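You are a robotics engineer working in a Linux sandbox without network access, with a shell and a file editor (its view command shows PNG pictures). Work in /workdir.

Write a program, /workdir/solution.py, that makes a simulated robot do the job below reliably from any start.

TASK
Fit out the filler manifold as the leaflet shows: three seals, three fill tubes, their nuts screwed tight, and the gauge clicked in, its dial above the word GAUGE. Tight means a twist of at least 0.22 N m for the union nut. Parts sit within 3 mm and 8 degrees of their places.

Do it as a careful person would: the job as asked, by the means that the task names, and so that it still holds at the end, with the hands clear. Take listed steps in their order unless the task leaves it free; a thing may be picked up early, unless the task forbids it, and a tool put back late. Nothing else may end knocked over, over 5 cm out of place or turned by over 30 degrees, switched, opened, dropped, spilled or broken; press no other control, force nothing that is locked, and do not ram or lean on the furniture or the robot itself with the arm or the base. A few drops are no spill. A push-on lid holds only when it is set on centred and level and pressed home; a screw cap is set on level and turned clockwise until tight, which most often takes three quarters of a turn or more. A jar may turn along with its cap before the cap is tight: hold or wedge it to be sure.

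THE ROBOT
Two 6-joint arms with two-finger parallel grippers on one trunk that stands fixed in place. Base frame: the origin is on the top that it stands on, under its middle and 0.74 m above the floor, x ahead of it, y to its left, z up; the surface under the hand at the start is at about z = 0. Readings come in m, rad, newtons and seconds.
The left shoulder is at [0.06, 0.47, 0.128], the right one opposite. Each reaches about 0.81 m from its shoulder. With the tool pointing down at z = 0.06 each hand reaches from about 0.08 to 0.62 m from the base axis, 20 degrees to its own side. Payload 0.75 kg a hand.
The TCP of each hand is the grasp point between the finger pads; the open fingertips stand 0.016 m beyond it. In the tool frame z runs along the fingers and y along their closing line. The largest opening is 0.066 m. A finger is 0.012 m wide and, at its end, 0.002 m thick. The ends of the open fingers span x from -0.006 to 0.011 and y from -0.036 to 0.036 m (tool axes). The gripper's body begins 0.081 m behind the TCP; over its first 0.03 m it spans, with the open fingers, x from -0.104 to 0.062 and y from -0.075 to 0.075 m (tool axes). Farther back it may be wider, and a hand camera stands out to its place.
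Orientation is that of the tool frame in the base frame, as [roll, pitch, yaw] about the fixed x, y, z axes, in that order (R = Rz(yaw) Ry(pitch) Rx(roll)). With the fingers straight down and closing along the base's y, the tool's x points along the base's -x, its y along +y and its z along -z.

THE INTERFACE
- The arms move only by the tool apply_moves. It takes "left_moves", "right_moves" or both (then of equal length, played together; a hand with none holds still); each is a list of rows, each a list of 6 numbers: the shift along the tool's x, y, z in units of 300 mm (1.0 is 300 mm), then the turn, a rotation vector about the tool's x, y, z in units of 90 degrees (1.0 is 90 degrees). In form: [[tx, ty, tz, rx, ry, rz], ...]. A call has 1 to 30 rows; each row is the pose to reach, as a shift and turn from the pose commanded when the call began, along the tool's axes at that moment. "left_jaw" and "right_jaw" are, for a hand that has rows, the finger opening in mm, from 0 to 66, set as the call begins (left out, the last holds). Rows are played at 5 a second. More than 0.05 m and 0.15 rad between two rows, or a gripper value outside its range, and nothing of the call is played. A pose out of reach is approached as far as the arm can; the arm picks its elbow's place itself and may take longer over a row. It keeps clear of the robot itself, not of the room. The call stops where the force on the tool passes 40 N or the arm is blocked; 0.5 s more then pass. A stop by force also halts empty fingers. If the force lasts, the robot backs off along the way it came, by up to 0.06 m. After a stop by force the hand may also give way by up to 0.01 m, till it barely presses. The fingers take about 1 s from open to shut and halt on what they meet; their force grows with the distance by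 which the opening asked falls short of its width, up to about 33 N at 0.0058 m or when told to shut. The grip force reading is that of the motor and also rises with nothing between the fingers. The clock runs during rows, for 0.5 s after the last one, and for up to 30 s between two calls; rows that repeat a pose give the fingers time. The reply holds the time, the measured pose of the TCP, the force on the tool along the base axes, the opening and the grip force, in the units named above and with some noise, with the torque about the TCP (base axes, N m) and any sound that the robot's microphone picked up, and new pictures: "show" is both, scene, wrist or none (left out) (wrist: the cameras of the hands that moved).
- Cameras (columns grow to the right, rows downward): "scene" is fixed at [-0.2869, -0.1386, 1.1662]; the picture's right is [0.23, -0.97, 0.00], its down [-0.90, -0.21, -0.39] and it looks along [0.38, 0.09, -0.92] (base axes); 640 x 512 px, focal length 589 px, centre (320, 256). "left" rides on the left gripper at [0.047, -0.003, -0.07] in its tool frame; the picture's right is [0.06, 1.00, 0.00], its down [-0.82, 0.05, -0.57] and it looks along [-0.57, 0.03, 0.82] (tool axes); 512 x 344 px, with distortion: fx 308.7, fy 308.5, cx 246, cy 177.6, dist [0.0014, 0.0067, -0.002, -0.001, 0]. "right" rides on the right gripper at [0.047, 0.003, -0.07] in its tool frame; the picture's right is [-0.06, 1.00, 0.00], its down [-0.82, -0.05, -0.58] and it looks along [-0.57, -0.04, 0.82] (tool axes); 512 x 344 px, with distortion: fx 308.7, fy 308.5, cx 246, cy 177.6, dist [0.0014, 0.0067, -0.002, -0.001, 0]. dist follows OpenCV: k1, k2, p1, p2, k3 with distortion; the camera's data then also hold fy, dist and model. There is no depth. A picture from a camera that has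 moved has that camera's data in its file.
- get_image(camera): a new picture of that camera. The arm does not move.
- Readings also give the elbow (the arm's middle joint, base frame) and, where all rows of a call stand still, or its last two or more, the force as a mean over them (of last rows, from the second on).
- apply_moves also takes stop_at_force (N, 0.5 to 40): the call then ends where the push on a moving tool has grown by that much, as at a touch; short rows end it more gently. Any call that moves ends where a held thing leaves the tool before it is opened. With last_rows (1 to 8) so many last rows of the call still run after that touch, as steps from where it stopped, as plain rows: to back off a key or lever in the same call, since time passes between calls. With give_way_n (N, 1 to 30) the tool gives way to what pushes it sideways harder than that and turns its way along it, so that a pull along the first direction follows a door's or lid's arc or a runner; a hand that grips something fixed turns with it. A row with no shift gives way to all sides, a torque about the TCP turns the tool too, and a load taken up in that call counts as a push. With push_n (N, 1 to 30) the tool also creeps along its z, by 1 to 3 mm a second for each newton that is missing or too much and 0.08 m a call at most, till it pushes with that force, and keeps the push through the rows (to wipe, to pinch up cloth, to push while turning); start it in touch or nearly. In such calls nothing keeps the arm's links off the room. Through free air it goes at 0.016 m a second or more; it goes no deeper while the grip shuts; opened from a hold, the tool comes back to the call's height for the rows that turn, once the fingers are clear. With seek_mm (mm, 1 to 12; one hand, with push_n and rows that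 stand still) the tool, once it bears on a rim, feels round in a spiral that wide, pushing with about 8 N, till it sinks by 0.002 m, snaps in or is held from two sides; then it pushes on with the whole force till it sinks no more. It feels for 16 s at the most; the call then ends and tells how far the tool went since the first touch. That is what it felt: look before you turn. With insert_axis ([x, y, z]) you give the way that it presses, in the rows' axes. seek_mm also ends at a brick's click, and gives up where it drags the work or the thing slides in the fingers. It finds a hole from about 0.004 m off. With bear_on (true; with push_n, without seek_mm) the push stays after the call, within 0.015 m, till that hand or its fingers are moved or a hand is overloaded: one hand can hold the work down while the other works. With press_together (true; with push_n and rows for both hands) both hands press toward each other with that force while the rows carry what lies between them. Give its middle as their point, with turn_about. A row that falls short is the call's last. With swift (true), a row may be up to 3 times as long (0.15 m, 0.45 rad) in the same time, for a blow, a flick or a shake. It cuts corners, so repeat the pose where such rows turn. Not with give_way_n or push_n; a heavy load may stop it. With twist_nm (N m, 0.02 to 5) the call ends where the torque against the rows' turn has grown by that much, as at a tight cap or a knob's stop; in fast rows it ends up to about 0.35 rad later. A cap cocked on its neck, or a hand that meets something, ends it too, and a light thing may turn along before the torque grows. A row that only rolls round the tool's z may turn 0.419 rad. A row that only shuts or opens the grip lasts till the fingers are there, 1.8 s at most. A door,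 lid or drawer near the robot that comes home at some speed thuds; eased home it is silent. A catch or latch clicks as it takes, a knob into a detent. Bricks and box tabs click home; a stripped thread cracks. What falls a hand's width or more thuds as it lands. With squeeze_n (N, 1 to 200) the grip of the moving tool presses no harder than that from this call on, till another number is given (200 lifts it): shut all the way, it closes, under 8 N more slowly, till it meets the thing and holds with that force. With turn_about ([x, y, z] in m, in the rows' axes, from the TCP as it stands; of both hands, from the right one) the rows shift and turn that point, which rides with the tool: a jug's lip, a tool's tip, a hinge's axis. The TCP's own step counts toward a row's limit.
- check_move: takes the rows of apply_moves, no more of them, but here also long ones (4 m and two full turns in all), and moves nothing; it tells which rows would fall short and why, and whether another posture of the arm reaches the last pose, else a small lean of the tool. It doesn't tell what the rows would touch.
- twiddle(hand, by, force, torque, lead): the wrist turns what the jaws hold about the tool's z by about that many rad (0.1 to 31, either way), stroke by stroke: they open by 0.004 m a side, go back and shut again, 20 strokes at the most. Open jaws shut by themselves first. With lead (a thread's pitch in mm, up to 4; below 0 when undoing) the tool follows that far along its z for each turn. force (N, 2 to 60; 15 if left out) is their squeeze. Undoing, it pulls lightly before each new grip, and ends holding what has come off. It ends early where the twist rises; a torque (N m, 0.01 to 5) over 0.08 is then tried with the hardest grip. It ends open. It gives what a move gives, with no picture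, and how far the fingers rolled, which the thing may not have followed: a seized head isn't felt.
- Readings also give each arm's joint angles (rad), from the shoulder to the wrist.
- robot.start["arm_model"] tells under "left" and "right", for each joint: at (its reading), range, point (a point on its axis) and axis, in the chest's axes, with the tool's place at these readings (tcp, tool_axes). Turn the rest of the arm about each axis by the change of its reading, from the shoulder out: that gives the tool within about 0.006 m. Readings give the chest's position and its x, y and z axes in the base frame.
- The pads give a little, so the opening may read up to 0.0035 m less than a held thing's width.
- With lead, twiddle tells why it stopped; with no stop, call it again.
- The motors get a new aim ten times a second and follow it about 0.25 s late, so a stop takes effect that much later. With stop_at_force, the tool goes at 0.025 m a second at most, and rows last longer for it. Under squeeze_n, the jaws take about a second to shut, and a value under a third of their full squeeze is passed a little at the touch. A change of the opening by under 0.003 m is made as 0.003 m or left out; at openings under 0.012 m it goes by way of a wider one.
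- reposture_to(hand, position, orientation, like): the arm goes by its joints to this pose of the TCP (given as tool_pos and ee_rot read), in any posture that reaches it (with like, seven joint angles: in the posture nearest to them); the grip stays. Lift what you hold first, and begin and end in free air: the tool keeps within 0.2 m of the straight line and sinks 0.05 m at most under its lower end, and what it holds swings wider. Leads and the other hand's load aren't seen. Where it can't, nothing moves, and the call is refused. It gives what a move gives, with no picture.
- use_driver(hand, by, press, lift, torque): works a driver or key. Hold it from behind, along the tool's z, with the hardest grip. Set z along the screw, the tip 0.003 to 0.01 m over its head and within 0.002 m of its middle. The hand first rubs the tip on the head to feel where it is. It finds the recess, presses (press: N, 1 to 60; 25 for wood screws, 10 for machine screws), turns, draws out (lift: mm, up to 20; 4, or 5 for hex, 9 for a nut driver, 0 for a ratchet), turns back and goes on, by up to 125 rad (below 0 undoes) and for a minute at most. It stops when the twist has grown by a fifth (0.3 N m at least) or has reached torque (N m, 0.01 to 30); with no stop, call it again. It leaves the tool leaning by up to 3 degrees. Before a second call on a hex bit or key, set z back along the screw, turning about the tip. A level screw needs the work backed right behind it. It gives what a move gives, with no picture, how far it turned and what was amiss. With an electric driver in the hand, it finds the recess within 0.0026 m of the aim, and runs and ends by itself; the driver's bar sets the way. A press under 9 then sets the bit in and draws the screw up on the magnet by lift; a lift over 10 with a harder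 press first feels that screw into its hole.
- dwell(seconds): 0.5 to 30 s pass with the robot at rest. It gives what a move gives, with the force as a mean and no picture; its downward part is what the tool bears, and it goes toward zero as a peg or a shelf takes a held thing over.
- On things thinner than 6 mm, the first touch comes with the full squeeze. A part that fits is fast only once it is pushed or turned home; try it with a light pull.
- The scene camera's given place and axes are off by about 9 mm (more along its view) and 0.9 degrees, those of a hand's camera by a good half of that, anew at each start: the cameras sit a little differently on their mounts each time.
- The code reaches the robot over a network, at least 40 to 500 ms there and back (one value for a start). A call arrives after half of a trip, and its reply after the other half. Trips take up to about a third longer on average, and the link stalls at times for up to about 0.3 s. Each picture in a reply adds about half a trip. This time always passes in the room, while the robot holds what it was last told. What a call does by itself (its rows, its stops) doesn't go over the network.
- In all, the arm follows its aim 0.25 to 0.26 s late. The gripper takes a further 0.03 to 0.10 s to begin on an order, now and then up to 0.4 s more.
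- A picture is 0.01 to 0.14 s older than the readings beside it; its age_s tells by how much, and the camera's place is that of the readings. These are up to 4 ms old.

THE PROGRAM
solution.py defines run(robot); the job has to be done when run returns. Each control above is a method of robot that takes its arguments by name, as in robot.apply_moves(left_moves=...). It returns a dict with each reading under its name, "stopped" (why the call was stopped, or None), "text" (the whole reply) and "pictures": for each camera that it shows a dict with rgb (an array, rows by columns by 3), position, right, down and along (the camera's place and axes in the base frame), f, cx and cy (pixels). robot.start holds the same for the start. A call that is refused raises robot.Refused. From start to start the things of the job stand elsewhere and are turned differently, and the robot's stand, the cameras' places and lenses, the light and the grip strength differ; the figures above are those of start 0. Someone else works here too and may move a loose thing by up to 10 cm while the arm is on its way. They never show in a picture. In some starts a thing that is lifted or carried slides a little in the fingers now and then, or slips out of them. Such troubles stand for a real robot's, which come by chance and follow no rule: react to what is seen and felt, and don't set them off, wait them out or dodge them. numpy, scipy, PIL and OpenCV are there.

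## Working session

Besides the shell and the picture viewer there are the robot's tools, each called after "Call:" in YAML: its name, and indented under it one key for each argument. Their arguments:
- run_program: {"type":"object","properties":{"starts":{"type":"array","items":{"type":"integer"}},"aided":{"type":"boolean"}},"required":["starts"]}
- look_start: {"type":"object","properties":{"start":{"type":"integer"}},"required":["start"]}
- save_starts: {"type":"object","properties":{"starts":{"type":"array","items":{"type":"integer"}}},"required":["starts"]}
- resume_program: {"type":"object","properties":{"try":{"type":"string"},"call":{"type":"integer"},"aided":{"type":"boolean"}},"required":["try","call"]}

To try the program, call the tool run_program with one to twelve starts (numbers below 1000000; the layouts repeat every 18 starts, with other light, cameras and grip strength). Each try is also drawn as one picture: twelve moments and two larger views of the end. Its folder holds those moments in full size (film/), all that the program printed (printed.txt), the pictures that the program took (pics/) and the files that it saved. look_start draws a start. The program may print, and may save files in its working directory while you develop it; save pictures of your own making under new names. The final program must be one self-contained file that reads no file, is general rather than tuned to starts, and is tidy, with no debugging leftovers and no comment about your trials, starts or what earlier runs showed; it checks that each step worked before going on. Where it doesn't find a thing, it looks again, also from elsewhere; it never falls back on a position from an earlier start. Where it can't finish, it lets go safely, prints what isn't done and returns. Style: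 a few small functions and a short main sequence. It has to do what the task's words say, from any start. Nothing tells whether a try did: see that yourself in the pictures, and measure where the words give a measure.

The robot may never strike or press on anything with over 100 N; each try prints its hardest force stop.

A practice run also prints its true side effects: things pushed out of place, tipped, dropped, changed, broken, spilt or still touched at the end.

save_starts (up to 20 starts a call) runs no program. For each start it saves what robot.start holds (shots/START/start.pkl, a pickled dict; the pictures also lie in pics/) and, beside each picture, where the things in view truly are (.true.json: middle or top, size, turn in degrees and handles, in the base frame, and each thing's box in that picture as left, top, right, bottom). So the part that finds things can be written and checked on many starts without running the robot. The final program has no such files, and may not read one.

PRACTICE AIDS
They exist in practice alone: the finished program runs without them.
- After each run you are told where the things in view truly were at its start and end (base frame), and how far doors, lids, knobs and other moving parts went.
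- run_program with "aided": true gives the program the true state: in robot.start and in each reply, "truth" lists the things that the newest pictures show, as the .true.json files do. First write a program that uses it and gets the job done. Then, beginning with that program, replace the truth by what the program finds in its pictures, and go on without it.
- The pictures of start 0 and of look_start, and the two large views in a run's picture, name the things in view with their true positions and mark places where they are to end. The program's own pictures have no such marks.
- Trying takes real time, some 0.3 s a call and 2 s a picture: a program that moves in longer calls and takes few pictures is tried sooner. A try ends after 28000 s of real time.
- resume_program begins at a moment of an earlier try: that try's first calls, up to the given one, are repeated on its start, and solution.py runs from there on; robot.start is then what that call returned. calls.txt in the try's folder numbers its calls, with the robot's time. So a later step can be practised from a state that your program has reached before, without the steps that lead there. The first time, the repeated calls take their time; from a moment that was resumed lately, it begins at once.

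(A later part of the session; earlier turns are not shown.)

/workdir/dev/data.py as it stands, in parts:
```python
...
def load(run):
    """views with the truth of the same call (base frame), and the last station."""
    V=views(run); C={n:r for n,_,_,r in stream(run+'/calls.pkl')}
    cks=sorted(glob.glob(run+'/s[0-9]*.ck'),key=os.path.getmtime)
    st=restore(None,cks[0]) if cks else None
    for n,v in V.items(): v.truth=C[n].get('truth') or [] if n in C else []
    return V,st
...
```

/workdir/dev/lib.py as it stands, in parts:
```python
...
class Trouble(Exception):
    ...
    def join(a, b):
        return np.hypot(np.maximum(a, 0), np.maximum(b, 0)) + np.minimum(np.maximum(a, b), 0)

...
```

```bash
cd /workdir; cat src/e_calib.py src/f_survey.py
```

```text
# ---------------------------------------------------------------- calibration

class Station:
    """What is known of the bench: the two arms, where the fixtures stand and where the parts lie."""

    def __init__(self, robot):
        self.left, self.right = self.arms = Arm(robot, 'left'), Arm(robot, 'right')
        self.manifold = self.stand = self.lost = None
        self.fixtures = [box((-2000, 2000), (-2000, 2000), (0, 245)), box((480, 900), (-2000, 2000), (0, 2000))]
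        self.parts = []

    def other(self, arm):
        return self.left if arm is self.right else self.right

    def solids(self, arm, but=None, other_arm=True):
        parts = [solid for part in self.parts if part is not but for solid in part.solids()]
        return ROBOT_SOLIDS + self.fixtures + parts + (self.other(arm).solids() if other_arm else [])

    def go(self, arm, q, **options):
        arm.travel(q, self.solids(arm), **options)

    def look(self, arm, q, **options):
        self.go(arm, q, rest=2, show='wrist', **options)
        return arm.view()

    def take_turn(self, arm):
        """Puts the other arm out of the way."""
        idle = self.other(arm)
        rest = idle.joints(pose((0.27, 0.47 * idle.side, 0.34), tool_axes(np.pi, -0.1)))
        if norm(idle.q - rest) > 0.3:
            self.go(idle, rest)


def viewpoints(arm, solids, targets, ranges, yaws, pitches, margin=0.025):
    """Reachable, free joint readings at which the hand camera has a target just beyond the fingertips."""
    choice = grid(np.arange(len(targets)), ranges, yaws, pitches)
    axes = tool_axes(choice[:, 2], choice[:, 3])
    sight = np.array([0, 0, 0.035]) - arm.eye[:3, 3]
    spot = arm.eye[:3, 3] + choice[:, 1:2] * sight / norm(sight)
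    q = arm.joints(pose(np.array(targets)[choice[:, 0].astype(int)] - np.einsum('nij,nj->ni', axes, spot), axes))
    q = q[arm.slack(q) > 0.04]
    return q[arm.clearance(q, solids) > margin]


def calibrate_eye(arm):
    """Finds where the hand camera sits relative to the fingers, from their outlines at several openings."""
    sights = []
    for opening in (0.044, 0.022, OPEN):
        arm.hold(6, jaw=opening, show='wrist')
        edges = finger_edges(arm.width)
        sights.append((View(arm.reply['pictures'][arm.name], arm.eye), lambda eye, edges=edges: edges))
    shifts = MM * grid(np.arange(-18, 19, 1.2), np.arange(-14, 15, 1.2), np.arange(-18, 19, 2.4))
    support = sum(edge_support(view, model(None), pose(), pose(shifts)) for view, model in sights)
    fingers, share, _ = fit_edges(sights, pose(shifts[np.argmax(support)]), [0.01] * 3 + [0.005] * 3, (6, 4, 2.5))
    note('eye', arm.name, share, to_twist(fingers) / MM)
    if share > 0.5:
        arm.eye = inv(fingers) @ arm.eye
    return share > 0.5


def solve_errors(station):
    """Fits both arms' errors and the manifold's place to all sightings of it."""
    count = len(ERROR_SPREAD)

    def residuals(x):
        parts = [x[3:]]
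        for arm, errors in zip(station.arms, x[3:].reshape(2, count) * ERROR_SPREAD):
            if arm.sightings:
                q, seen, weight = map(np.array, zip(*arm.sightings))
                twist = to_twist(inv(true_pose(q, arm.side, errors) @ arm.eye @ seen) @ flat_pose(*x[:3]))
                parts.append(np.einsum('nij,nj->ni', weight, twist).ravel())
        return np.concatenate(parts)

    x = np.r_[to_twist(station.manifold)[[0, 1, 5]], *[arm.errors / ERROR_SPREAD for arm in station.arms]]
    result = least_squares(residuals, x, loss='soft_l1', f_scale=3, x_scale='jac', max_nfev=25)
    station.manifold = flat_pose(*result.x[:3])
    station.left.errors, station.right.errors = result.x[3:].reshape(2, count) * ERROR_SPREAD
    note('solve', result.x[:3], 'rms', np.sqrt(np.mean(result.fun[2 * count:] ** 2)), abs(result.fun[2 * count:]).max())


def match_manifold(view, guess, span):
    """Fits the manifold to a picture in which it may lie up to span radians off its guess."""
    edges = manifold_edges(view.eye_in(guess))
    steps = np.arange(-span, span + 1e-6, 0.009)
    turns = view.camera @ pose(axes=rot(grid(steps, steps, steps[::2]))) @ inv(view.camera)
    start = turns[np.argmax(edge_support(view, edges[::3], guess, turns @ guess))] @ guess
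    spread = [0.03] * 3 + [0.1] * 3
    T = fit_edges([(view, manifold_edges)], start, spread, (12, 8, 5))[0]
    across = edges[np.abs(edges[:, 4]) < 0.9]
    slides = T @ pose(np.outer(np.arange(-0.05, 0.05, MM), Y))
    T, share, covariance = fit_edges([(view, manifold_edges)], slides[np.argmax(edge_support(view, across, T, slides))], spread, (6, 4, 2.5))
    return T, min(share, 0.1 + fit_edges([(view, lambda eye: across)], T, [1e-6] * 6, [2.5])[1]), covariance


def sight_manifold(station, arm, view):
    """Adds what this picture shows of the manifold to the calibration; says whether it showed it."""
    fits = []
    if station.manifold is not None:
        fits.append(match_manifold(view, station.manifold, 0.12 if len(arm.sightings) < 4 else 0.036))
    if not arm.sightings:
        guesses = search(view, MANIFOLD_MARKS, 0.004, np.arange(-180, 180, 3) * DEG, 0.6, 2)
        fits += [match_manifold(view, guess, 0.045) for guess in guesses]
    T, share, covariance = max(fits, key=lambda fit: fit[1], default=(None, 0, None))
    note('sight', arm.name, len(fits), share, None if T is None else to_twist(T) / MM)
    if share < 0.68 or np.sum(view.shows(apply(T, MANIFOLD_EDGES[:, :3]))) < 50:
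        return False
    covariance = 4 * covariance + np.diag([0.25 * MM] * 3 + [0.06 * DEG] * 3) ** 2
    arm.sightings.append((arm.q, inv(view.camera) @ T, np.linalg.cholesky(inv(covariance)).T))
    arm.pictures.append(view.picture)
    if station.manifold is None:
        station.manifold = flat_pose(*to_twist(T)[[0, 1, 5]])
    solve_errors(station)
    return True


def find_manifold(station, arm):
    """Looks along the bench from above until the hand camera is calibrated and has seen the manifold."""
    eye_known = False
    for x, y, yaw in ((0.17, 0.05, 60), (0.08, 0.05, 70), (0.25, 0.1, 50), (0.15, -0.05, 80), (0.15, 0.15, 40)):
        middle = (x, -0.03 + y * arm.side, 0.14) if station.manifold is None else station.manifold[:3, 3] + (x - 0.17, y * arm.side - 0.07, 0.14)
        options = viewpoints(arm, station.solids(arm), [middle], (0.33, 0.3), -arm.side * DEG * (yaw + np.array([0, 15, -15, 30, -30])), DEG * np.array([45, 35, 55]))
        if len(options):
            station.look(arm, options[0])
            eye_known = eye_known or calibrate_eye(arm)
            if eye_known and sight_manifold(station, arm, arm.view()):
                return
    raise Trouble(f'the {arm.name} hand camera did not find the manifold')


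def error_slopes(arm, q):
    """How the tool's pose at q, in steps of what can be seen, changes with each of the arm's errors."""
    base = inv(arm.tool(q))
    slopes = [to_twist(base @ true_pose(q, arm.side, arm.errors + step)) / 0.01 for step in 0.01 * np.diag(ERROR_SPREAD)]
    return np.stack(slopes, -1) / np.repeat([0.3 * MM, 0.12 * DEG], 3)[:, None]


def calibrate(station, arm, wanted=11):
    """Views the manifold from the postures about which the arm's calibration is least sure."""
    station.take_turn(arm)
    find_manifold(station, arm)
    tried = [arm.q]
    while len(arm.sightings) < wanted and len(tried) < 2 * wanted:
        floor = 235 if len(arm.sightings) < 4 else 180
        station.fixtures = placed(station.manifold, [box((-900, 900), (-900, 900), (0, floor)), box((170, 900), (-900, 900), (0, 270)), WALL])
        targets = apply(station.manifold, MM * grid([0], [-110, -40, 40], [137]))
        q = viewpoints(arm, station.solids(arm), targets, (0.17, 0.22, 0.3), np.arange(0, 360, 25) * DEG, np.array([-10, 5, 20, 40, 60]) * DEG)
        known = error_slopes(arm, np.array(tried)).reshape(-1, len(ERROR_SPREAD))
        slopes = error_slopes(arm, q)
        doubt = np.einsum('nij,jk,nik->n', slopes, inv(known.T @ known + np.eye(len(ERROR_SPREAD))), slopes)
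        pull = 1.5 if len(arm.sightings) < 3 else 0.12
        best = q[np.argmax(np.log(doubt) - pull * norm(q - arm.q))]
        tried.append(best)
        with contextlib.suppress(Trouble):
            sight_manifold(station, arm, station.look(arm, best))
    if len(arm.sightings) < wanted - 3:
        raise Trouble(f'the {arm.name} arm could not be calibrated')


# ---------------------------------------------------------------- finding things

NEEDED = ((SEAL, 3), (NUT, 3), (GAUGE, 1))


def find_fixture(model, views, known):
    """The pose of a fixture that agrees best with all the pictures together, or None."""
    views = [view.without(known) for view in views]
    guesses = np.array([T for view in views for T in search(view, model.marks, model.step, model.yaws, 0.62, 12)])
    if not len(guesses):
        return None
    scores = np.array([view.agreement(model.marks, guesses).mean(-1) for view in views])
    for best in np.argsort(-(np.maximum(scores - 0.4, 0) ** 3).sum(0))[:12:3]:
        good = [(views[i], model.edges) for i in np.argsort(-scores[:, best])[:6] if scores[i, best] > 0.55]
        T, share, covariance = fit_edges(good, guesses[best], [0.01, 0.02, MM, 1e-4, 1e-4, 0.06], (12, 8, 4, 2.5))
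        score = max(view.agreement(model.marks, T).mean() for view, _ in good)
        note('fixture', model.name, len(good), share, score, to_twist(T) / MM, np.sqrt(np.diag(covariance))[:2] / MM)
        if share > 0.6 and score > 0.66 and covariance[0, 0] + covariance[1, 1] < (3 * MM) ** 2:
            return T
    return None


def find_parts(model, view, fixtures):
    """Poses of the parts of one kind that this picture shows lying on the bench."""
    found, lean = [], 0.08 if model is GAUGE else 0.01
    for guess in search(view, model.marks, model.step, model.yaws, 0.68, 6):
        T, share, _ = fit_edges([(view, model.edges)], guess, [4 * MM, 4 * MM, 1.5 * MM, lean, lean, 0.1], (5, 3, 2.5))
        clear = in_sight(view.camera[:3, 3], apply(T, model.marks[:2, :3]), fixtures).all()
        if share > 0.6 and view.agreement(model.marks, T).mean() > 0.68 and clear:
            found.append(T)
    return found


def note_parts(station, view):
    """Adds the loose parts that a picture shows and that are not known yet."""
    for model, _ in NEEDED:
        for T in find_parts(model, view, placed(station.manifold, MANIFOLD_SOLIDS)):
            if all(norm(part.pose[:3, 3] - T[:3, 3]) > 0.02 for part in station.parts):
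                station.parts.append(Part(model, T))


def sweep(station, views, near=None):
    """Yields new views of the bench, each of what has been seen least so far."""
    cells = apply(station.manifold, grid(np.arange(-0.27, 0.33, 0.025), np.arange(-0.55, 0.5, 0.025), [0.01]))
    hiding = placed(station.manifold, MANIFOLD_SOLIDS) + ROBOT_SOLIDS[1:]
    cells = cells[distance(cells, hiding) > 0.01]
    worth = np.ones(len(cells)) if near is None else 0.02 + np.exp(-(norm(cells - near) / 0.12) ** 2)
    arm, views = station.right, list(views)
    for _ in range(16):
        for view in views:
            close = view.shows(cells) & (norm(cells - view.camera[:3, 3]) < 0.55)
            worth[close] *= np.where(in_sight(view.camera[:3, 3], cells[close], hiding), 0.25, 0.7)
        choices = []
        for other in station.arms:
            targets = cells[np.random.default_rng(len(views)).choice(len(cells), 14, p=worth / worth.sum())]
            q = viewpoints(other, station.solids(other, other_arm=False), targets, (0.33, 0.42), FULL_TURN[::6], np.array([0, 25, 45]) * DEG)
            local = apply(inv(other.tool(q) @ other.eye), cells)
            frame = View(other.pictures[0], pose(), finger_outlines(other.eye, OPEN))
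            gain = (frame.shows(local) & (norm(local) < 0.5)) @ worth / (1 + 0.12 * norm(q - other.q)) * (1 if other is arm else 0.7)
            choices += [(gain.max(), other, q[np.argmax(gain)])] if len(q) else []
        _, arm, q = max(choices, key=lambda choice: choice[0])
        station.take_turn(arm)
        views = [station.look(arm, q, jaw=OPEN)]
        yield views[0]


def survey(station):
    """Finds the rack, the stand, the leaflet and the loose parts, and from then on plans round them."""
    views = [View(picture, arm.tool(q) @ arm.eye, finger_outlines(arm.eye, OPEN))
             for arm in station.arms for picture, (q, _, _) in zip(arm.pictures, arm.sightings)]
    for view in views:
        note_parts(station, view)
    found, known = {}, placed(station.manifold, MANIFOLD_SOLIDS + [WALL])
    for view in sweep(station, views):
        note_parts(station, view)
        views = views[-11:] + [view]
        for model in (LEAFLET, RACK, STAND):
            masked = known + ROBOT_SOLIDS[1:] + [solid for part in station.parts for solid in part.solids()]
            if model.name not in found and search(view.without(masked), model.marks, model.step, model.yaws, 0.64, 1):
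                T = find_fixture(model, views, masked)
                if T is not None:
                    found[model.name] = T
                    known = known + placed(T, model.solids)
        note('survey', list(found), [part.model.name for part in station.parts])
        if len(found) == 3 and all(sum(part.model is model for part in station.parts) >= count for model, count in NEEDED):
            break
    if RACK.name not in found or LEAFLET.name not in found:
        raise Trouble('the tube rack or the leaflet was not found')
    station.fixtures = known
    station.stand = found.get(STAND.name)
    for T in found[RACK.name] @ pose(RACK_HOLES):
        station.parts.append(Part(TUBE, T, Seat(T @ SPINS, 0.045, 0.065, (RACK.edges, found[RACK.name]))))
```

```bash
cd /workdir; cat src/g_handle.py src/h_job.py
```

```text
# ---------------------------------------------------------------- planning a carry

# How a part is held: grips (cost, tool pose in its frame), turns that leave it alike, its width and squeeze,
# the point that enters a seat first, and balls (mm) that cover it.
Hold = collections.namedtuple('Hold', 'grips spins width squeeze tip balls')
# Where a part goes: its poses there, how deep its tip goes in, how high the way in begins, and the fixture (edges, pose).
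Seat = collections.namedtuple('Seat', 'poses depth over landmark')

PAD = MM * np.array([2.5, 0, 12])
SPINS = pose(axes=rot(FULL_TURN[::2, None] * Z))
GAP = 0.016
HOVER = 0.04


def raised(T, height):
    return pose(height * Z) @ T


def low_grip(pitch, lowest, yaw=0, pad=PAD):
    """The tool's pose on an upright round part: pads on its axis, fingertips down to the given height."""
    axes = tool_axes(yaw * DEG, pitch * DEG)
    return pose((lowest - ((FINGER_OUTLINE[1:3] - pad) @ axes[2]).min()) * Z - axes @ pad, axes)


def round_grips(pitches, lowest):
    return [(abs(pitch) / 60, low_grip(pitch, lowest)) for pitch in pitches]


GAUGE_TIP = MM * np.array([54, 0, 12])
ON_ITS_PLUG = pose(axes=rot(Y * np.pi / 2)) @ pose(-GAUGE_TIP)
GAUGE_BALLS = [(0, 0, 12, 27), (32, 0, 12, 10), (48, 0, 12, 6)]

SEAL_HOLD = Hold(round_grips([0, 12, -12, 24, -24, 34], 3.5 * MM), SPINS, 0.024, 6, 0 * Z, [(0, 0, 5, 12)])
NUT_HOLD = Hold(round_grips([0, 12, -12, 24, -24, 34], 5 * MM), SPINS, 0.04, 20, 0.02 * Z, [(0, 0, 15, 20)])
TUBE_HOLD = Hold(round_grips([0, 15, 30, 45, 55, 65], 0.143), SPINS, 0.012, 200, 0 * Z, [(0, 0, z, 7) for z in range(5, 140, 15)])
LYING_GAUGE = Hold([(abs(pitch - 20) / 150, low_grip(pitch, 4 * MM, 180 * (pitch < 0), PAD - 7 * MM * Z))
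                    for pitch in (17, 24, 11, 30, 36, 0, -30, -38, -46)], pose()[None], 0.05, 200, GAUGE_TIP, GAUGE_BALLS)
STANDING_GAUGE = Hold([(abs(pitch + 20) / 60, inv(ON_ITS_PLUG) @ pose(0.054 * Z, tool_axes(yaw * DEG, pitch * DEG)) @ pose(-PAD + 7 * MM * Z))
                       for pitch in (-20, -35, 0, 20) for yaw in (90, -90)], pose()[None], 0.024, 200, GAUGE_TIP, GAUGE_BALLS)


def merit(station, arm, tools, top, width, but):
    """How good each tool pose is for going straight up to a height and down: free of things and within reach."""
    worst = np.zeros(len(tools))
    table, *solids = station.solids(arm, but, other_arm=False)
    for height in (0, top, top / 2):
        q = arm.joints(raised(tools, height))
        body = (apply(raised(tools, height), HAND_BALLS[:, :3])[..., 2] - HAND_BALLS[:, 3]).min(-1)
        score = 2 * np.minimum(arm.slack(q) - 0.25, 0) + 1.5 * np.minimum(q[:, 2] - 0.95, 0)
        ok = (arm.slack(q) > 0.02) & np.isfinite(worst)
        room = np.minimum(arm.clearance(q[ok], solids + placed(pose(-0.015 * Z), [table]), width, NO_BALLS), body[ok])
        score[ok] += np.where(room > 0.003, 60 * np.minimum(room - 0.015, 0), -np.inf)
        worst = np.where(ok, np.minimum(worst, score), -np.inf)
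    return worst


def rise_of(part):
    return max(part.seat.over if part.seat else 0, HOVER)


def carries(station, part, hold, sources, seat):
    """For each arm and grip, the merits of taking the part at each source pose to each pose of the seat."""
    width = min(hold.width + GAP, OPEN)
    for arm, (cost, grip) in itertools.product(station.arms, hold.grips):
        first = merit(station, arm, sources @ grip, rise_of(part), width, part)
        if np.isfinite(first.max()):
            second = merit(station, arm, seat.poses @ grip, max(seat.over, HOVER), width, part)
            way = norm(arm.joints(sources @ grip)[:, None] - arm.joints(seat.poses @ grip))
            yield arm, grip, first[:, None] + second - cost - 0.04 * way


def plan_carry(station, parts, hold, seat):
    """The best choice of part, arm, grip and pose in the seat; the part's frame is spun to suit the grip."""
    best, plan = -np.inf, None
    for part in parts:
        for arm, grip, merits in carries(station, part, hold, part.pose @ hold.spins, seat):
            i, j = np.unravel_index(np.argmax(merits), merits.shape)
            if merits[i, j] > best:
                best, plan = merits[i, j], (part, arm, grip, part.pose @ hold.spins[i], seat.poses[j])
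    if plan is None:
        return None
    part, arm, grip, part.pose, goal = plan
    note('plan', part.model.name, best, arm.name, 'pitch', np.arccos(-(part.pose @ grip)[2, 2]) / DEG, arm.joints(part.pose @ grip), arm.joints(goal @ grip))
    return part, arm, grip, goal


def halfway_seat(station, part, hold, seat):
    """Free places on the bench from which the part could be taken to the seat."""
    spots = station.manifold @ flat_pose(*np.random.default_rng(0).uniform([-0.16, -0.42, -np.pi], [0.18, 0.3, np.pi], (900, 3)).T)
    spots = spots[distance(spots[:, :3, 3] + 0.005 * Z, station.solids(station.left, part, False)[1:]) > 0.02 + hold.width]
    merits = np.max([np.full(len(spots), -np.inf)] + [merits.max(1) for _, _, merits in carries(station, part, hold, spots, seat)], 0)
    best = np.argsort(-merits)[:40]
    if not np.isfinite(merits[best[0]]):
        raise Trouble(f'no arm can bring the {part.model.name} to its place')
    spots = spots[best[merits[best] > merits[best[0]] - 0.5]]
    return Seat((spots[:, None] @ hold.spins[::3]).reshape(-1, 4, 4), 0, HOVER, None)


# ---------------------------------------------------------------- carrying

HOPS = np.vstack([0 * X, circle((0, 0, 0), 2.4, 6), circle((0, 0, 0), 4.8, 12)[np.arange(12) * 5 % 12]])


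def locate(view, edges, T, span, spread, pivot=np.eye(4)):
    """Fits a model that stands within span of T, seen from above; gives its pose and the share of edges found."""
    steps = np.arange(-span, span + 1e-6, MM)
    trials = pose(grid(steps, steps, [0])) @ T
    start = trials[np.argmax(edge_support(view, edges(view.eye_in(T)), T, trials))]
    return fit_edges([(view, edges)], start, spread, (6, 4, 2.5), pivot)[:2]


def look_again(station, part, hold, view):
    """Corrects a part's place from a close view, and gives how far it was off; a part that is gone is forgotten."""
    spread = [3 * MM, 3 * MM, 1.2 * MM, 0.005, 0.005, 0.1]
    if part.model is TUBE:
        spread[2] = 0.4 * MM
    if hold is STANDING_GAUGE:
        spread = [1.2 * MM, 2 * MM, 2 * MM, 0.15, 0.01, 0.01]
    T, share = locate(view, part.model.edges, part.pose, 0.004 if part.seat else 0.012, spread)
    agreed = 1 if part.seat else view.agreement(part.model.marks, T).mean()
    note('again', part.model.name, share, agreed, to_twist(inv(part.pose) @ T) / MM)
    if share < (0.35 if part.seat else 0.5) or agreed < 0.6:
        station.parts.remove(part)
        station.lost = part.pose[:3, 3]
        note_parts(station, view)
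        raise Trouble(f'the {part.model.name} is not where it was')
    moved, part.pose = norm(T[:3, 3] - part.pose[:3, 3]), T
    return moved


def holds(arm, hold):
    return -0.006 < arm.width - hold.width < 0.004


def take(station, arm, part, hold, grip):
    """Picks a part up; gives its pose in the tool's frame."""
    station.take_turn(arm)
    for _ in range(3):
        view = station.look(arm, arm.joints(raised(part.pose @ grip, HOVER)), jaw=min(hold.width + GAP, OPEN))
        if look_again(station, part, hold, view) < 0.006:
            break
    arm.glide(raised(part.pose @ grip, 0.02), rest=2, show='wrist')
    look_again(station, part, hold, arm.view())
    arm.glide(raised(part.pose @ grip, 0.006))
    arm.settle(part.pose @ grip, PAD, 0.8 * MM, 5)
    arm.hold(8, jaw=0, squeeze_n=hold.squeeze)
    note('shut', arm.width, arm.miss(part.pose @ grip, PAD) / MM)
    if not holds(arm, hold):
        arm.hold(6, jaw=min(hold.width + GAP, OPEN))
        raise Trouble(f'the fingers missed the {part.model.name}')
    # The pads centre and square the part; only what lies in their plane stays as it was.
    off = to_twist(pose(-PAD) @ inv(arm.tool()) @ part.pose @ grip @ pose(PAD)) * [1, 0, 1, 0, 1, 0]
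    station.parts.remove(part)
    return pose(PAD) @ from_twist(off) @ pose(-PAD) @ inv(grip)


def in_hand(arm, part, hold, held):
    """Measures from the newest picture where the held part now sits in the tool's frame."""
    if not holds(arm, hold):
        raise Trouble(f'the {part.model.name} slipped out')
    spread = [3 * MM, 1 * MM, 3 * MM, 0.02, 0.005 if part.model is TUBE else 0.05, 0.02]
    T, share, covariance = fit_edges([(arm.view(), part.model.edges)], arm.tool() @ held, spread, (12, 8, 4, 2.5), inv(held) @ pose(PAD))
    note('in hand', share, to_twist(pose(-PAD) @ inv(arm.tool()) @ T @ inv(held) @ pose(PAD)) / MM, 'w', arm.width, 'TRUE', true_in_hand(arm, part, held))
    return inv(arm.tool()) @ T if share > 0.45 and part.model is not TUBE else held


def drift(station, view, seat, held_solids=()):
    """How far from its known place the hand camera sees the seat."""
    if seat.landmark is None:
        return 0 * X
    edges, T = seat.landmark
    mouth = inv(T) @ pose(seat.poses[0, :3, 3] + seat.depth * Z)
    view = view.without([solid for part in station.parts for solid in part.solids()] + list(held_solids))
    seen, share, covariance = fit_edges([(view, edges)], T, [1.5 * MM, 1.5 * MM, 1.5 * MM, 0.01, 0.01, 0.01], (8, 4, 2.5), mouth)
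    note('drift', share, (seen @ mouth - T @ mouth)[:3, 3] / MM, np.sqrt(np.diag(covariance))[:3] / MM)
    return (seen @ mouth - T @ mouth)[:3, 3] * (share > 0.5)


def sink(arm, put, tip, until, step=3.5 * MM):
    """Lowers the held part in short steps; says whether it got down to that height above its place."""
    stalls = 0
    while stalls < 2 and (height := arm.miss(put, tip)[2]) > until:
        arm.nudge(raised(put, height - step), tip, push=1)
        stalls = stalls + 1 if arm.miss(put, tip)[2] > height - step / 4 else 0
        note('  sink', arm.miss(put, tip) / MM, arm.reply[arm.name + '_ft_force'])
    return stalls < 2


def enter(arm, put, tip, depth):
    """Brings the held part's tip into its hole, trying round about where it lands on the rim; gives the shift needed."""
    for hop in HOPS:
        arm.settle(raised(pose(hop) @ put, depth + 3.5 * MM), tip, 0.7 * MM, 5)
        if sink(arm, pose(hop) @ put, tip, depth - 8 * MM):
            note('entered', hop / MM)
            return hop
        arm.nudge(raised(arm.tool(), 4 * MM), tip)
    raise Trouble('the part did not go in')


def bring(station, arm, hold, held, seat, goal):
    """Carries the held part to where its way into the seat begins."""
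    balls = MM * np.array(hold.balls)
    arm.load = np.c_[apply(held, balls[:, :3]), balls[:, 3]]
    station.look(arm, arm.joints(raised(goal @ inv(held), seat.over)))


def set_in(station, arm, part, hold, held, seat, goal):
    """Lowers the held part into the seat below it; gives the tool's pose at which it would be home."""
    held = in_hand(arm, part, hold, held)
    put = pose(drift(station, arm.view(), seat, placed(arm.tool() @ held, part.model.solids))) @ goal @ inv(held)
    tip = apply(held, hold.tip[None])[0]
    arm.glide(raised(put, seat.depth + 8 * MM))
    if seat.depth:
        hop = enter(arm, put, tip, seat.depth)
        for height in np.arange(seat.depth - 0.02, 0.005, -0.02):
            arm.glide(raised(pose(hop * height / seat.depth) @ put, height), step=0.005, push=1)
            note('  down', arm.miss(put, tip) / MM, arm.reply[arm.name + '_ft_force'])
            if arm.miss(put, tip)[2] > height + 0.008:
                raise Trouble(f'the {part.model.name} stuck on its way in')
        put = pose(hop * (seat.depth < 0.04)) @ put
        sink(arm, put, tip, -1 * MM)
    else:
        arm.settle(raised(put, 3 * MM), tip)
        arm.nudge(raised(put, -2 * MM), tip, push=2)
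    note('down', arm.miss(put, tip) / MM)
    return put


def let_go(station, arm, part, hold):
    station.parts.append(part)
    arm.load = NO_BALLS
    arm.hold(5, jaw=min(hold.width + GAP * 0.75, OPEN))
    arm.glide(raised(arm.tool(), HOVER - 0.005), rest=2, show='wrist')


def put_back(station, arm, part, hold, held, height):
    """Draws a part up to a height and returns it to where it was taken."""
    arm.glide(raised(arm.tool(), max(height - (arm.tool() @ held)[2, 3], 0)), step=0.006)
    seat = part.seat or Seat(part.pose[None], 0, HOVER, None)
    bring(station, arm, hold, held, seat, part.pose)
    set_in(station, arm, part, hold, held, seat, part.pose)
    let_go(station, arm, part, hold)


def carry(station, parts, hold, seat, finish=None):
    """Takes one of the parts to the seat, and gives it and the arm, which ends just above it."""
    plan = plan_carry(station, parts, hold, seat)
    if plan is None:
        halfway = halfway_seat(station, parts[0], hold, seat)
        if plan_carry(station, parts, hold, halfway) is None:
            raise Trouble(f'no arm can take the {parts[0].model.name}')
        carry(station, parts, hold, halfway)[0].seat = None
        return carry(station, parts, hold, seat, finish)
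    part, arm, grip, goal = plan
    held, clear = take(station, arm, part, hold, grip), part.pose[2, 3] + rise_of(part)
    try:
        arm.glide(raised(arm.tool(), rise_of(part)), rest=2, show='wrist')
        held = in_hand(arm, part, hold, held)
        bring(station, arm, hold, held, seat, goal)
        clear = goal[2, 3] + seat.over
        put = set_in(station, arm, part, hold, held, seat, goal)
        if finish:
            finish(arm, put)
    except Trouble as trouble:
        note('carry trouble', trouble, arm.width)
        station.lost = arm.tool()[:3, 3]
        arm.hold(4)
        if holds(arm, hold):
            put_back(station, arm, part, hold, held, clear)
        arm.load = NO_BALLS
        raise
    part.pose, part.seat = goal, seat
    let_go(station, arm, part, hold)
    return part, arm


# ---------------------------------------------------------------- the job

def spare(station, model):
    """The parts of a kind that are not fitted yet; the bench is searched if none is known."""
    def known():
        return [part for part in station.parts if part.model is model and not part.fitted]

    for view in () if known() else sweep(station, [], station.lost):
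        note_parts(station, view)
        if known():
            break
    if not known():
        raise Trouble(f'no {model.name} was found')
    return known()


def port_seat(station, port, height, depth, over):
    return Seat(station.manifold @ pose(port + height * Z) @ SPINS, depth, over, (manifold_edges, station.manifold))


def seal_is_seated(station, arm, seal):
    """Measures the seal on its port from two sides."""
    views, goal = [arm.view()], seal.pose
    options = viewpoints(arm, station.solids(arm), [goal[:3, 3]], [0.14], FULL_TURN[::3], np.array([-15, 0, 15, 30]) * DEG, 0.015)
    across = np.abs(arm.tool(options)[:, :3, 1] @ arm.tool()[:3, 1])
    if len(options):
        views.append(station.look(arm, options[np.argmin(3 * across + norm(options - arm.q))]))
    for view in views:
        view.camera = pose(-drift(station, view, seal.seat)) @ view.camera
    seal.pose, share, _ = fit_edges([(view, seal_top_edges) for view in views], goal, [3 * MM] * 3 + [0.15, 0.15, 1e-4], (10, 6, 4, 2.5), pose(5 * MM * Z))
    off = to_twist(pose(-5 * MM * Z) @ inv(goal) @ seal.pose @ pose(5 * MM * Z))
    note('seated?', share, off / MM)
    return share > 0.5 and norm(off[:2]) < 1.8 * MM and off[2] < 1.2 * MM and norm(off[3:5]) < 6 * DEG


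def fit_seal(station, port):
    seat = port_seat(station, port, -2 * MM, 0, 0.022)
    seals = spare(station, SEAL)
    seal, arm = carry(station, [seal for seal in seals if seal.seat] or seals, SEAL_HOLD, seat)
    seal.fitted = seal_is_seated(station, arm, seal)
    if not seal.fitted:
        seal.pose = pose(seal.pose[:3, 3])
        raise Trouble('the seal did not sit in its recess')


def fit_tube(station, port):
    tube, arm = carry(station, spare(station, TUBE), TUBE_HOLD, port_seat(station, port, -0.1265, 0.1345, 0.15))
    tube.fitted = True


def fit_nut(station, port):
    nut, arm = carry(station, spare(station, NUT), NUT_HOLD, port_seat(station, port, -1 * MM, 0.02, 0.055))
    nut.fitted = True


def twist(arm, by):
    """Rolls the wrist clockwise, seen from above; gives the torque that it then holds."""
    rows = int(abs(by) / 0.38) + 1
    arm.send(arm.aim + np.outer(np.r_[np.arange(1, rows + 1) / rows, 1], [0, 0, 0, 0, 0, -arm.side * by]))
    return abs(arm.reply[arm.name + '_wrist_torque'][2])


def stroke(arm, grip, squeeze, limit, stride):
    """Grips the nut and turns it to the wrist's end or to a torque; gives the turn and the torque, with open jaws."""
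    arm.settle(grip, PAD * Z, 0.8 * MM, 5)
    arm.hold(7, jaw=0, squeeze_n=squeeze)
    if not holds(arm, NUT_HOLD):
        raise Trouble('the fingers missed the nut')
    arm.nudge(raised(arm.tool(), -MM), PAD * Z, push=2)
    first, torque, log = arm.q[5], 0, []
    while torque < limit and (left := 2.75 + arm.q[5] * arm.side) > 0.3 and len(log) < 16:
        torque = twist(arm, min(stride if torque < 0.15 else stride / 2.5, left))
        log.append(torque)
    arm.send(np.r_[arm.aim[:5], arm.q[5]][None])
    arm.hold(4, jaw=0.054)
    note('stroke', abs(arm.q[5] - first), log)
    return abs(arm.q[5] - first), torque


def tighten_nut(station, port):
    """Runs the nut down with a light grip that slips at the stop, then tightens it with a firm one."""
    nut = min((part for part in station.parts if part.model is NUT), key=lambda part: norm(part.pose[:3, 3] - apply(station.manifold, port[None])))
    tools = nut.pose @ SPINS @ low_grip(0, 4 * MM, pad=PAD * [0.3, 0, 1])
    arm = max(station.arms, key=lambda arm: np.median(merit(station, arm, tools, HOVER, 0.054, nut)))
    grip = tools[np.argmin(np.abs(arm.joints(tools)[:, 5] - 2.65 * arm.side))]
    station.take_turn(arm)
    view = station.look(arm, arm.joints(raised(grip, HOVER)), jaw=0.054)
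    grip = pose(drift(station, view, nut.seat)) @ grip
    arm.glide(raised(grip, 0.008))
    turned, snug = 0, False
    for _ in range(10):
        turn, torque = stroke(arm, raised(grip, -min(turned / np.pi, 6) * MM), *((200, 0.42, 0.09) if snug else (18, 0.2, 1.3)))
        turned += turn
        if snug and torque >= 0.42:
            break
        snug = torque >= 0.2
        for _ in range(2):
            twist(arm, -turn / 2)
    else:
        raise Trouble('the nut did not get tight')
    note('tight', turned / 2 / np.pi, torque)
    arm.glide(raised(arm.tool(), HOVER + 0.01), rest=2, show='wrist')
    arm.view()


def click_in(arm, put):
    """Presses the plug home, harder each time; without a sound of the catch, a light pull has to show that it holds."""
    for force in (10, 16, 22, 28, 34, 0):
        if 'snap' in arm.heard or 'click' in arm.heard:
            return arm.nudge(arm.tool(), PAD, push=0)
        arm.nudge(arm.tool(), PAD, push=force, rest=3)
        note('press', force, arm.miss(put, PAD) / MM, arm.reply[arm.name + '_ft_force'])
    low = arm.tool()
    for _ in range(2):
        arm.nudge(raised(arm.tool(), 2.5 * MM), PAD, push=0)
    if arm.miss(low, PAD)[2] > 2 * MM or arm.miss(put, PAD)[2] > 3 * MM:
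        raise Trouble('the gauge did not click in')


def stand_seat(station):
    """Looks at the gauge's stand from close by."""
    arm = station.right
    options = viewpoints(arm, station.solids(arm), [station.stand[:3, 3]], (0.2, 0.25), FULL_TURN[::6], np.array([0, 15, 30]) * DEG)
    station.take_turn(arm)
    view = station.look(arm, options[np.argmin(norm(options - arm.q))], jaw=OPEN)
    T, share = locate(view, STAND.edges, station.stand, 0.006, [3 * MM, 3 * MM, MM, 1e-3, 1e-3, 0.05])
    note('stand', share, to_twist(inv(station.stand) @ T) / MM)
    station.stand = T if share > 0.5 else station.stand
    return Seat(station.stand @ pose(15.6 * MM * Z) @ SPINS @ ON_ITS_PLUG, 0.015, HOVER, None)


def fit_gauge(station):
    """Stands the gauge up in its stand, takes it again from above and clicks it in with its dial to the front."""
    gauges = spare(station, GAUGE)
    if gauges[0].seat is None:
        gauges = [carry(station, gauges, LYING_GAUGE, stand_seat(station))[0]]
        checkpoint(station, 'stood')
    socket = Seat((station.manifold @ pose(SOCKET - 0.0135 * Z) @ ON_ITS_PLUG)[None], 0.0135, HOVER, (manifold_edges, station.manifold))
    station.left.heard = station.right.heard = ''
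    gauge, arm = carry(station, gauges, STANDING_GAUGE, socket, click_in)
    gauge.fitted = True


def back_off(station):
    for arm in station.arms:
        if arm.tool()[2, 3] < 0.3:
            with contextlib.suppress(Trouble):
                arm.glide(raised(arm.tool(), 0.03))


def attempt(station, step, *details):
    for tries_left in range(4, -1, -1):
        try:
            return step(station, *details)
        except Trouble as trouble:
            note('TROUBLE', step.__name__, trouble)
            back_off(station)
            if not tries_left:
                raise


def get_ready(station):
    for arm in station.arms:
        calibrate(station, arm)
    survey(station)


STEPS = [('finding the manifold and the parts', get_ready),
         *[(f'the seal of head {k + 1}', fit_seal, PORTS[k]) for k in (0, 2, 1)],
         *[(f'the tube of head {k + 1}', fit_tube, PORTS[k]) for k in (2, 1, 0)],
         *[(f'{what} the nut of head {k + 1}', step, PORTS[k]) for k in (0, 2, 1) for what, step in (('setting', fit_nut), ('tightening', tighten_nut))],
         ('the gauge', fit_gauge)]
```

```bash
cd /workdir; cat dev/hook.py dev/full.py dev/build.sh dev/n.sh dev/show.py dev/data.py dev/u5.py; ls dev runs; df -h . | tail -1
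```

```text
# ---- development harness
import pickle, sys, time, os, traceback
np.set_printoptions(precision=3, suppress=True, linewidth=200)
_log = open('notes.txt', 'w') if __name__ != 'lib' else sys.stdout
ROBOT = [None]
def note(*a):
    a = [round(float(x), 4) if isinstance(x, (float, np.floating)) else x for x in a]
    print('[%s]' % (ROBOT[0].n if ROBOT[0] else ''), *a, file=_log, flush=True)
class Proxy:
    def __init__(s, robot, n=0):
        s.robot, s.n, s.start, s.Refused = robot, n, robot.start, robot.Refused
    def __getattr__(s, name):
        if name.startswith('__'): raise AttributeError(name)
        def call(**kw):
            r = getattr(s.robot, name)(**kw); s.n += 1
            if r.get('truth'): s.truth = r['truth']
            extra = [l for l in r['text'].split('\n') if not l.startswith(('t:', 'left', 'right', 'chest', 'stops so far'))]
            if extra or r['stopped']: note(name, 'TEXT', extra, r['stopped'])
            with open('calls.pkl', 'ab') as f: pickle.dump((s.n, name, kw, r), f)
            return r
        return call
VIEWS = []
_view = Arm.view
def _logged_view(self):
    v = _view(self)
    with open('views.pkl', 'ab') as f: pickle.dump((ROBOT[0].n, self.name, v.picture, self.q, self.width, self.eye, self.errors, v.camera), f)
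    return v
Arm.view = _logged_view
def freeze(x):
    if isinstance(x, Model): return {'__model': x.name}
    if isinstance(x, Seat): return {'__seat': freeze(list(x))}
    if callable(x): return {'__edges': [manifold_edges, RACK.edges, STAND.edges].index(x)}
    if isinstance(x, (list, tuple)): return type(x)(freeze(y) for y in x)
    if type(x).__name__ in ('Arm', 'Station', 'Part'): return {'__cls': type(x).__name__, **{k: freeze(v) for k, v in vars(x).items() if k not in ('robot', 'reply', 'left', 'right')}}
    return x
def thaw(x, robot):
    if isinstance(x, dict) and '__model' in x: return [m for m in (SEAL, NUT, TUBE, GAUGE) if m.name == x['__model']][0]
    if isinstance(x, dict) and '__seat' in x: return Seat(*thaw(x['__seat'], robot))
    if isinstance(x, dict) and '__edges' in x: return [manifold_edges, RACK.edges, STAND.edges][x['__edges']]
    if isinstance(x, (list, tuple)): return type(x)(thaw(y, robot) for y in x)
    if isinstance(x, dict) and '__cls' in x:
        o = object.__new__(globals()[x['__cls']]); vars(o).update({k: thaw(v, robot) for k, v in x.items() if k != '__cls'})
        if x['__cls'] == 'Arm': o.robot = robot; o.reply = robot.start if robot else None; vars(o).pop('lag', 0); o.heard = ''; '011' in CK[0] and o.forget_aim()
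        if x['__cls'] == 'Station': o.left, o.right = o.arms; vars(o).setdefault('lost', None)
        if x['__cls'] == 'Part': vars(o).setdefault('seat', None)
        return o
    return x
def checkpoint(station, name):
    pickle.dump((ROBOT[0].n, freeze(station)), open(name + '.ck', 'wb')); note('CHECKPOINT', name)
CK = ['']
def restore(robot, path):
    CK[0] = path
    n, s = pickle.load(open(path, 'rb'))
    if robot: robot.n = n
    return thaw(s, robot)
def harness(main):
    def run(robot):
        ROBOT[0] = robot = Proxy(robot); t = time.time()
        try: main(robot)
        except Exception: note(traceback.format_exc()); print(traceback.format_exc()[-160:])
        note('real', time.time() - t, 'cpu', time.process_time())
    return run

TRUE_NAME = {'seal': 'tube seal', 'nut': 'union nut', 'tube': 'fill tube', 'gauge': 'pressure gauge'}
CENTRE = {'seal': (0, 0, .005), 'nut': (0, 0, .012), 'tube': (0, 0, .0825), 'gauge': (.0145, 0, .012)}
OFFSET = [np.zeros(3)]
def nearest_truth(model, T):
    c = apply(T, np.array([CENTRE[model.name]]))[0]
    ts = [t for t in getattr(ROBOT[0], 'truth', []) if t['name'] == TRUE_NAME[model.name]]
    return (min(ts, key=lambda t: norm(t['centre'] - c)), c) if ts else (None, c)
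_look_again = look_again
def look_again(station, part, hold, view):
    moved = _look_again(station, part, hold, view)
    t, c = nearest_truth(part.model, part.pose)
    if t: OFFSET[0] = c - t['centre']
    return moved
def true_in_hand(arm, part, held):
    t, c = nearest_truth(part.model, arm.tool() @ held)
    return t and ((arm.tool()[:3, :3].T @ (t['centre'] + OFFSET[0] - c) / MM).round(1), t['tilt'])
@harness
def run(robot):
    station, first = Station(robot), 0
    if RESUME:
        station, first = restore(robot, RESUME[0]), RESUME[1]
    for k, (name, step, *details) in list(enumerate(STEPS))[first:]:
        note('=====', name)
        try:
            attempt(station, step, *details)
        except Trouble as trouble:
            print('Not done:', name, trouble)
            break
        checkpoint(station, 's%d' % (k + 1))
    for arm in station.arms:
        station.take_turn(arm)
#!/bin/bash
# build.sh NAME [RUN STEP]
cd /workdir; cat src/*.py dev/hook.py > dev/lib.py; cat dev/lib.py dev/exp.py dev/$1.py > solution.py
if [ -n "$2" ]; then echo "RESUME = ('../$2/s$3.ck', $3)" >> solution.py; grep -h "CHECKPOINT s$3\$" runs/$2/notes.txt; else echo "RESUME = None" >> solution.py; fi
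python3 -m py_compile solution.py && wc -l solution.py
python3 dev/names.py
#!/bin/bash
# compact notes: n.sh RUN [exclude regex]
grep -v -E "${2:-XXXX}" runs/$1*/notes.txt -h | sed -E 's/([0-9]\.[0-9][0-9])[0-9]+/\1/g; s/ +/ /g; s/array//g; s/np.float64//g' | cut -c1-${3:-200}
import sys; sys.path.insert(0,'dev')
from lib import *
from mont import mont
def overlay(view, sets, scale=1, text='', crop=None):
    im=cv2.resize(view.picture['rgb'][:,:,::-1],None,fx=scale,fy=scale,interpolation=cv2.INTER_CUBIC)
    for P,col in sets:
        for u in (view.pixels(P) if P.shape[-1]==3 else P):
            if np.all(np.abs(u)<3000): cv2.circle(im,tuple(np.round(((u+.5)*scale-.5)*16).astype(int)),14,col,-1,cv2.LINE_AA,4)
    if crop is not None:
        c,h=crop; u=np.int32(view.pixels(np.array(c))*scale); h=int(h*scale); im=np.pad(im,((h,h),(h,h),(0,0))); u=np.clip(u,0,np.array(im.shape[1::-1])-2*h); im=im[u[1]:u[1]+2*h,u[0]:u[0]+2*h]
    im=im[::-1,::-1].copy(); cv2.putText(im,str(text),(5,15),0,0.5,(0,255,255),1); return im
def stream(f):
    out=[]
    with open(f,'rb') as h:
        while True:
            try: out.append(pickle.load(h))
            except EOFError: return out
def views(run):
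    V={}
    for n,name,pic,q,w,eye,err,cam in stream(run+'/views.pkl'):
        v=View(pic,cam,finger_outlines(eye,w)); v.name,v.q,v.w,v.eye,v.err,v.n=name,q,w,eye,err,n; V[n]=v
    return V
R_,G_,B_,Y_=(0,0,255),(0,255,0),(255,100,0),(0,255,255)
import sys; sys.path.insert(0,'dev')
from show import *
import glob
def load(run):
    """views with the truth of the same call (base frame), and the last station."""
    V=views(run); C={n:r for n,_,_,r in stream(run+'/calls.pkl')}
    cks=sorted(glob.glob(run+'/s[0-9]*.ck'),key=os.path.getmtime)
    st=restore(None,cks[0]) if cks else None
    for n,v in V.items(): v.truth=C[n].get('truth') or [] if n in C else []
    return V,st
def offset(V,st):
    m=st.manifold[:3,3]; true=np.array([0.21,-0.01,0])+0.05*np.round((m-[0.21,-0.01,0])/0.05)
    return m-true
from data import *
import collections
NAMES={'seal':SEAL,'nut':NUT,'gauge':GAUGE}
stat=collections.Counter(); miss=[]; false=[]; t0=time.time(); nv=0
for run in sorted(glob.glob(sys.argv[1])):
    V,st=load(run)
    if st is None: continue
    off=offset(V,st); hid=placed(st.manifold,MANIFOLD_SOLIDS)
    first=max(n for n,_ in [(0,0)]+[(int(l[1:l.index(']')]),0) for l in open(run+'/notes.txt') if 'sight' in l])
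    for n,v in list(V.items())[::int(sys.argv[2])]:
        arm=st.left if v.name=='left' else st.right
        v=View(v.picture,arm.tool(v.q)@arm.eye,finger_outlines(arm.eye,v.w)); v.truth=V[n].truth
        if V[n].w<0.06 and n<first: continue
        nv+=1
        for k,m in NAMES.items():
            true=[np.array(t['centre'])+off for t in v.truth if t['name']==TRUE_NAME[k]]
            got=[apply(T,np.array([CENTRE[k]]))[0] for T in find_parts(m,v,hid)]
            for c in true:
                ring=circle((0,0,0),{'seal':12,'nut':20,'gauge':35}[k],8)+c; d=norm(c-v.camera[:3,3])
                if c[2]<0.02 and d<0.55 and v.shows(ring).all() and in_sight(v.camera[:3,3],ring,st.fixtures+ROBOT_SOLIDS[1:]).all():
                    ok=any(norm(g-c)<0.012 for g in got); b=k+('<0.25' if d<0.25 else '<0.4' if d<0.4 else '<0.55')
                    stat[b,ok]+=1
                    if not ok: miss.append(overlay(v,[],2,'%s %s %d'%(run[-7:],k,n),(c,45)))
            for g in got:
                if not any(norm(g-c)<0.012 for c in true):
                    stat[k+' false',True]+=1; false.append(overlay(v,[],2,'F%s %s %d'%(run[-2:],k,n),(g,45)))
for b in sorted({b for b,_ in stat}): print(b,stat[b,True],'of',stat[b,True]+stat[b,False],end='; ')
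print('\nviews',nv,'s/view',(time.time()-t0)/nv)
mont(miss[::max(1,len(miss)//24)][:24]+false[::max(1,len(false)//16)][:16],'v/m.png',8,scale=1)
dev:
V.pkl
V2.pkl
base.py
build.sh
data.py
e1.py
e2.py
e3.py
e4.py
err.py
err2.py
exp.py
fing.py
fing2.py
fr.py
full.py
hook.py
kin.py
lib.py
man.py
man2.py
mont.py
n.sh
names.py
ov.py
plot.py
recal.py
show.py
sv.py
t1.py
t10.py
t11.py
t12.py
t13.py
t14.py
t15.py
t2.py
t3.py
t4.py
t5.py
t6.py
t7.py
t8.py
t9.py
tri.py
u1.py
u2.py
u3.py
u4.py
u5.py
vis.py
x1.py
x2.py
x3.py
x4.py
x5.py
x6.py
x7.py
x8.py

runs:
002_start13
003_start0
004_start0
004_start6
004_start7
007_start0
008_start9
009_start0
009_start13
009_start5
009_start9
010_start0
010_start13
010_start9
011_start0
011_start9
012_start0
013_start0
014_start0
015_start0
016_start0
017_start0
018_start0
019_start0
020_start0
021_start0
022_start0
023_start0
024_start0
025_start1
025_start2
025_start3
025_start4
025_start5
025_start6
026_start1
026_start2
026_start3
026_start4
026_start5
026_start6
/dev/vda        252G  4.0G   78G   5% /
```

```bash
cd /workdir; ls shots/0/pics; python3 - <<'E'
import json,glob
for n in range(18):
    t=json.load(open(glob.glob(f'shots/{n}/pics/*scene*.true.json')[0]))
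    if n==0: print(json.dumps(t)[:2500])
    T=t if isinstance(t,list) else t.get('things',t)
    print(n,' '.join('%s(%d,%d%s)'%(x['name'].split()[-1][:4],x['centre'][0]*1e3,x['centre'][1]*1e3,(',%d'%x['turn']) if 'gauge' in x['name'] and 'turn' in x else '') for x in T if x['name'] not in('fill tube',)))
E
```

```text
000_left.json
000_left.png
000_left.true.json
000_right.json
000_right.png
000_right.true.json
000_scene.json
000_scene.png
000_scene.true.json
{"time_s": 0.0, "things": [{"name": "tube seal", "centre": [0.374, -0.033, 0.005], "size": [0.024, 0.024, 0.01], "yaw": 160.0, "tilt": 0, "foot_top_z": [0.0, 0.01], "box": [318, 179, 329, 191]}, {"name": "fill tube", "centre": [0.135, 0.26, 0.089], "size": [0.024, 0.024, 0.165], "yaw": -90.0, "tilt": 0, "foot_top_z": [0.006, 0.171], "box": [143, 214, 157, 229]}, {"name": "tube seal", "centre": [0.085, -0.097, 0.005], "size": [0.024, 0.024, 0.01], "yaw": 148.0, "tilt": 0, "foot_top_z": [0.0, 0.01], "box": [317, 303, 329, 316]}, {"name": "fill tube", "centre": [0.2, 0.26, 0.089], "size": [0.024, 0.024, 0.165], "yaw": -90.0, "tilt": 0, "foot_top_z": [0.006, 0.171], "box": [155, 185, 174, 219]}, {"name": "tube seal", "centre": [0.102, -0.197, 0.005], "size": [0.024, 0.024, 0.01], "yaw": 59.0, "tilt": 0, "foot_top_z": [0.0, 0.01], "box": [366, 306, 378, 319]}, {"name": "fill tube", "centre": [0.265, 0.26, 0.089], "size": [0.024, 0.024, 0.165], "yaw": -90.0, "tilt": 0, "foot_top_z": [0.006, 0.171], "box": [165, 157, 184, 193]}, {"name": "union nut", "centre": [0.091, -0.31, 0.012], "size": [0.04, 0.04, 0.024], "yaw": -39.0, "tilt": 0, "foot_top_z": [0.0, 0.024], "box": [415, 318, 436, 339]}, {"name": "union nut", "centre": [0.201, -0.285, 0.012], "size": [0.04, 0.04, 0.024], "yaw": -139.0, "tilt": 0, "foot_top_z": [0.0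, 0.024], "box": [412, 266, 432, 288]}, {"name": "union nut", "centre": [0.015, -0.246, 0.012], "size": [0.04, 0.04, 0.024], "yaw": 47.0, "tilt": 0, "foot_top_z": [0.0, 0.024], "box": [377, 346, 399, 368]}, {"name": "pressure gauge", "centre": [0.275, -0.48, 0.012], "size": [0.05, 0.024, 0.079], "yaw": 135.0, "tilt": 90, "foot_top_z": [0.0, 0.024], "box": [499, 247, 530, 280]}, {"name": "leaflet", "centre": [0.462, -0.394, 0.133], "size": [0.42, 0.193, 0.265], "yaw": -89.0, "tilt": 0, "foot_top_z": [0.0, 0.265], "box": [389, 72, 637, 240]}]}
0 seal(374,-33) seal(85,-97) seal(102,-197) nut(91,-310) nut(201,-285) nut(15,-246) gaug(275,-480) leaf(462,-394)
1 seal(11,93) seal(59,63) seal(296,189) nut(246,-269) nut(139,-18) nut(37,-169) gaug(323,-131) leaf(514,-374)
2 seal(81,121) seal(380,160) seal(12,136) nut(336,-156) nut(360,32) nut(-1,-309) gaug(111,-147) leaf(489,-378)
3 seal(107,-157) seal(345,-229) seal(316,-184) nut(97,-326) nut(230,-323) nut(24,-185) gaug(307,-470) leaf(499,-355)
4 seal(363,122) seal(361,190) seal(275,50) nut(146,-319) nut(111,-85) nut(334,-109) gaug(49,-264) leaf(480,-407)
5 seal(174,348) seal(280,66) seal(141,-354) nut(234,-298) nut(-39,-264) nut(351,-114) gaug(37,-254) leaf(423,-480)
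6 seal(225,190) seal(93,-41) seal(100,-223) nut(82,-141) nut(327,54) nut(330,-300) gaug(285,-208) leaf(509,-386)
7 seal(385,88) seal(104,-196) seal(370,36) nut(83,-134) nut(339,-131) nut(25,-265) gaug(338,-318) leaf(511,-382)
8 seal(311,97) seal(381,287) seal(110,-81) nut(94,-169) nut(378,-56) nut(30,-284) leaf(507,-332)
9 seal(156,101) seal(174,224) seal(165,39) nut(27,-250) nut(175,-92) nut(123,-239) gaug(-124,-131) leaf(346,-319)
10 seal(362,-129) seal(167,-254) seal(351,-75) nut(311,95) nut(257,-291) nut(44,-238) gaug(352,-243) leaf(510,-389)
11 seal(347,102) seal(38,-310) seal(95,-170) nut(344,-59) nut(102,18) nut(249,-272) gaug(403,-74) leaf(513,-373)
12 seal(378,-26) seal(313,-94) seal(393,-124) nut(268,174) nut(188,-299) nut(108,-39) gaug(299,-156) leaf(464,-424)
13 seal(285,394) seal(348,197) seal(109,-6) nut(342,-155) nut(202,-429) nut(361,-10) gaug(309,-68) leaf(511,-327)
14 seal(12,-175) seal(275,176) seal(129,-349) nut(201,-301) nut(130,-211) nut(106,-100) gaug(287,-219) leaf(457,-382)
15 seal(42,-153) seal(128,-91) seal(65,-297) nut(204,-315) nut(187,-248) nut(422,-10) gaug(219,-449) leaf(481,-416)
16 seal(404,215) seal(117,185) seal(325,79) nut(94,28) nut(365,-83) nut(242,-219) gaug(348,-217) leaf(511,-357)
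17 seal(63,111) seal(370,-3) seal(351,42) nut(180,-349) nut(93,-123) nut(313,-97) gaug(307,-325) leaf(500,-350)
```

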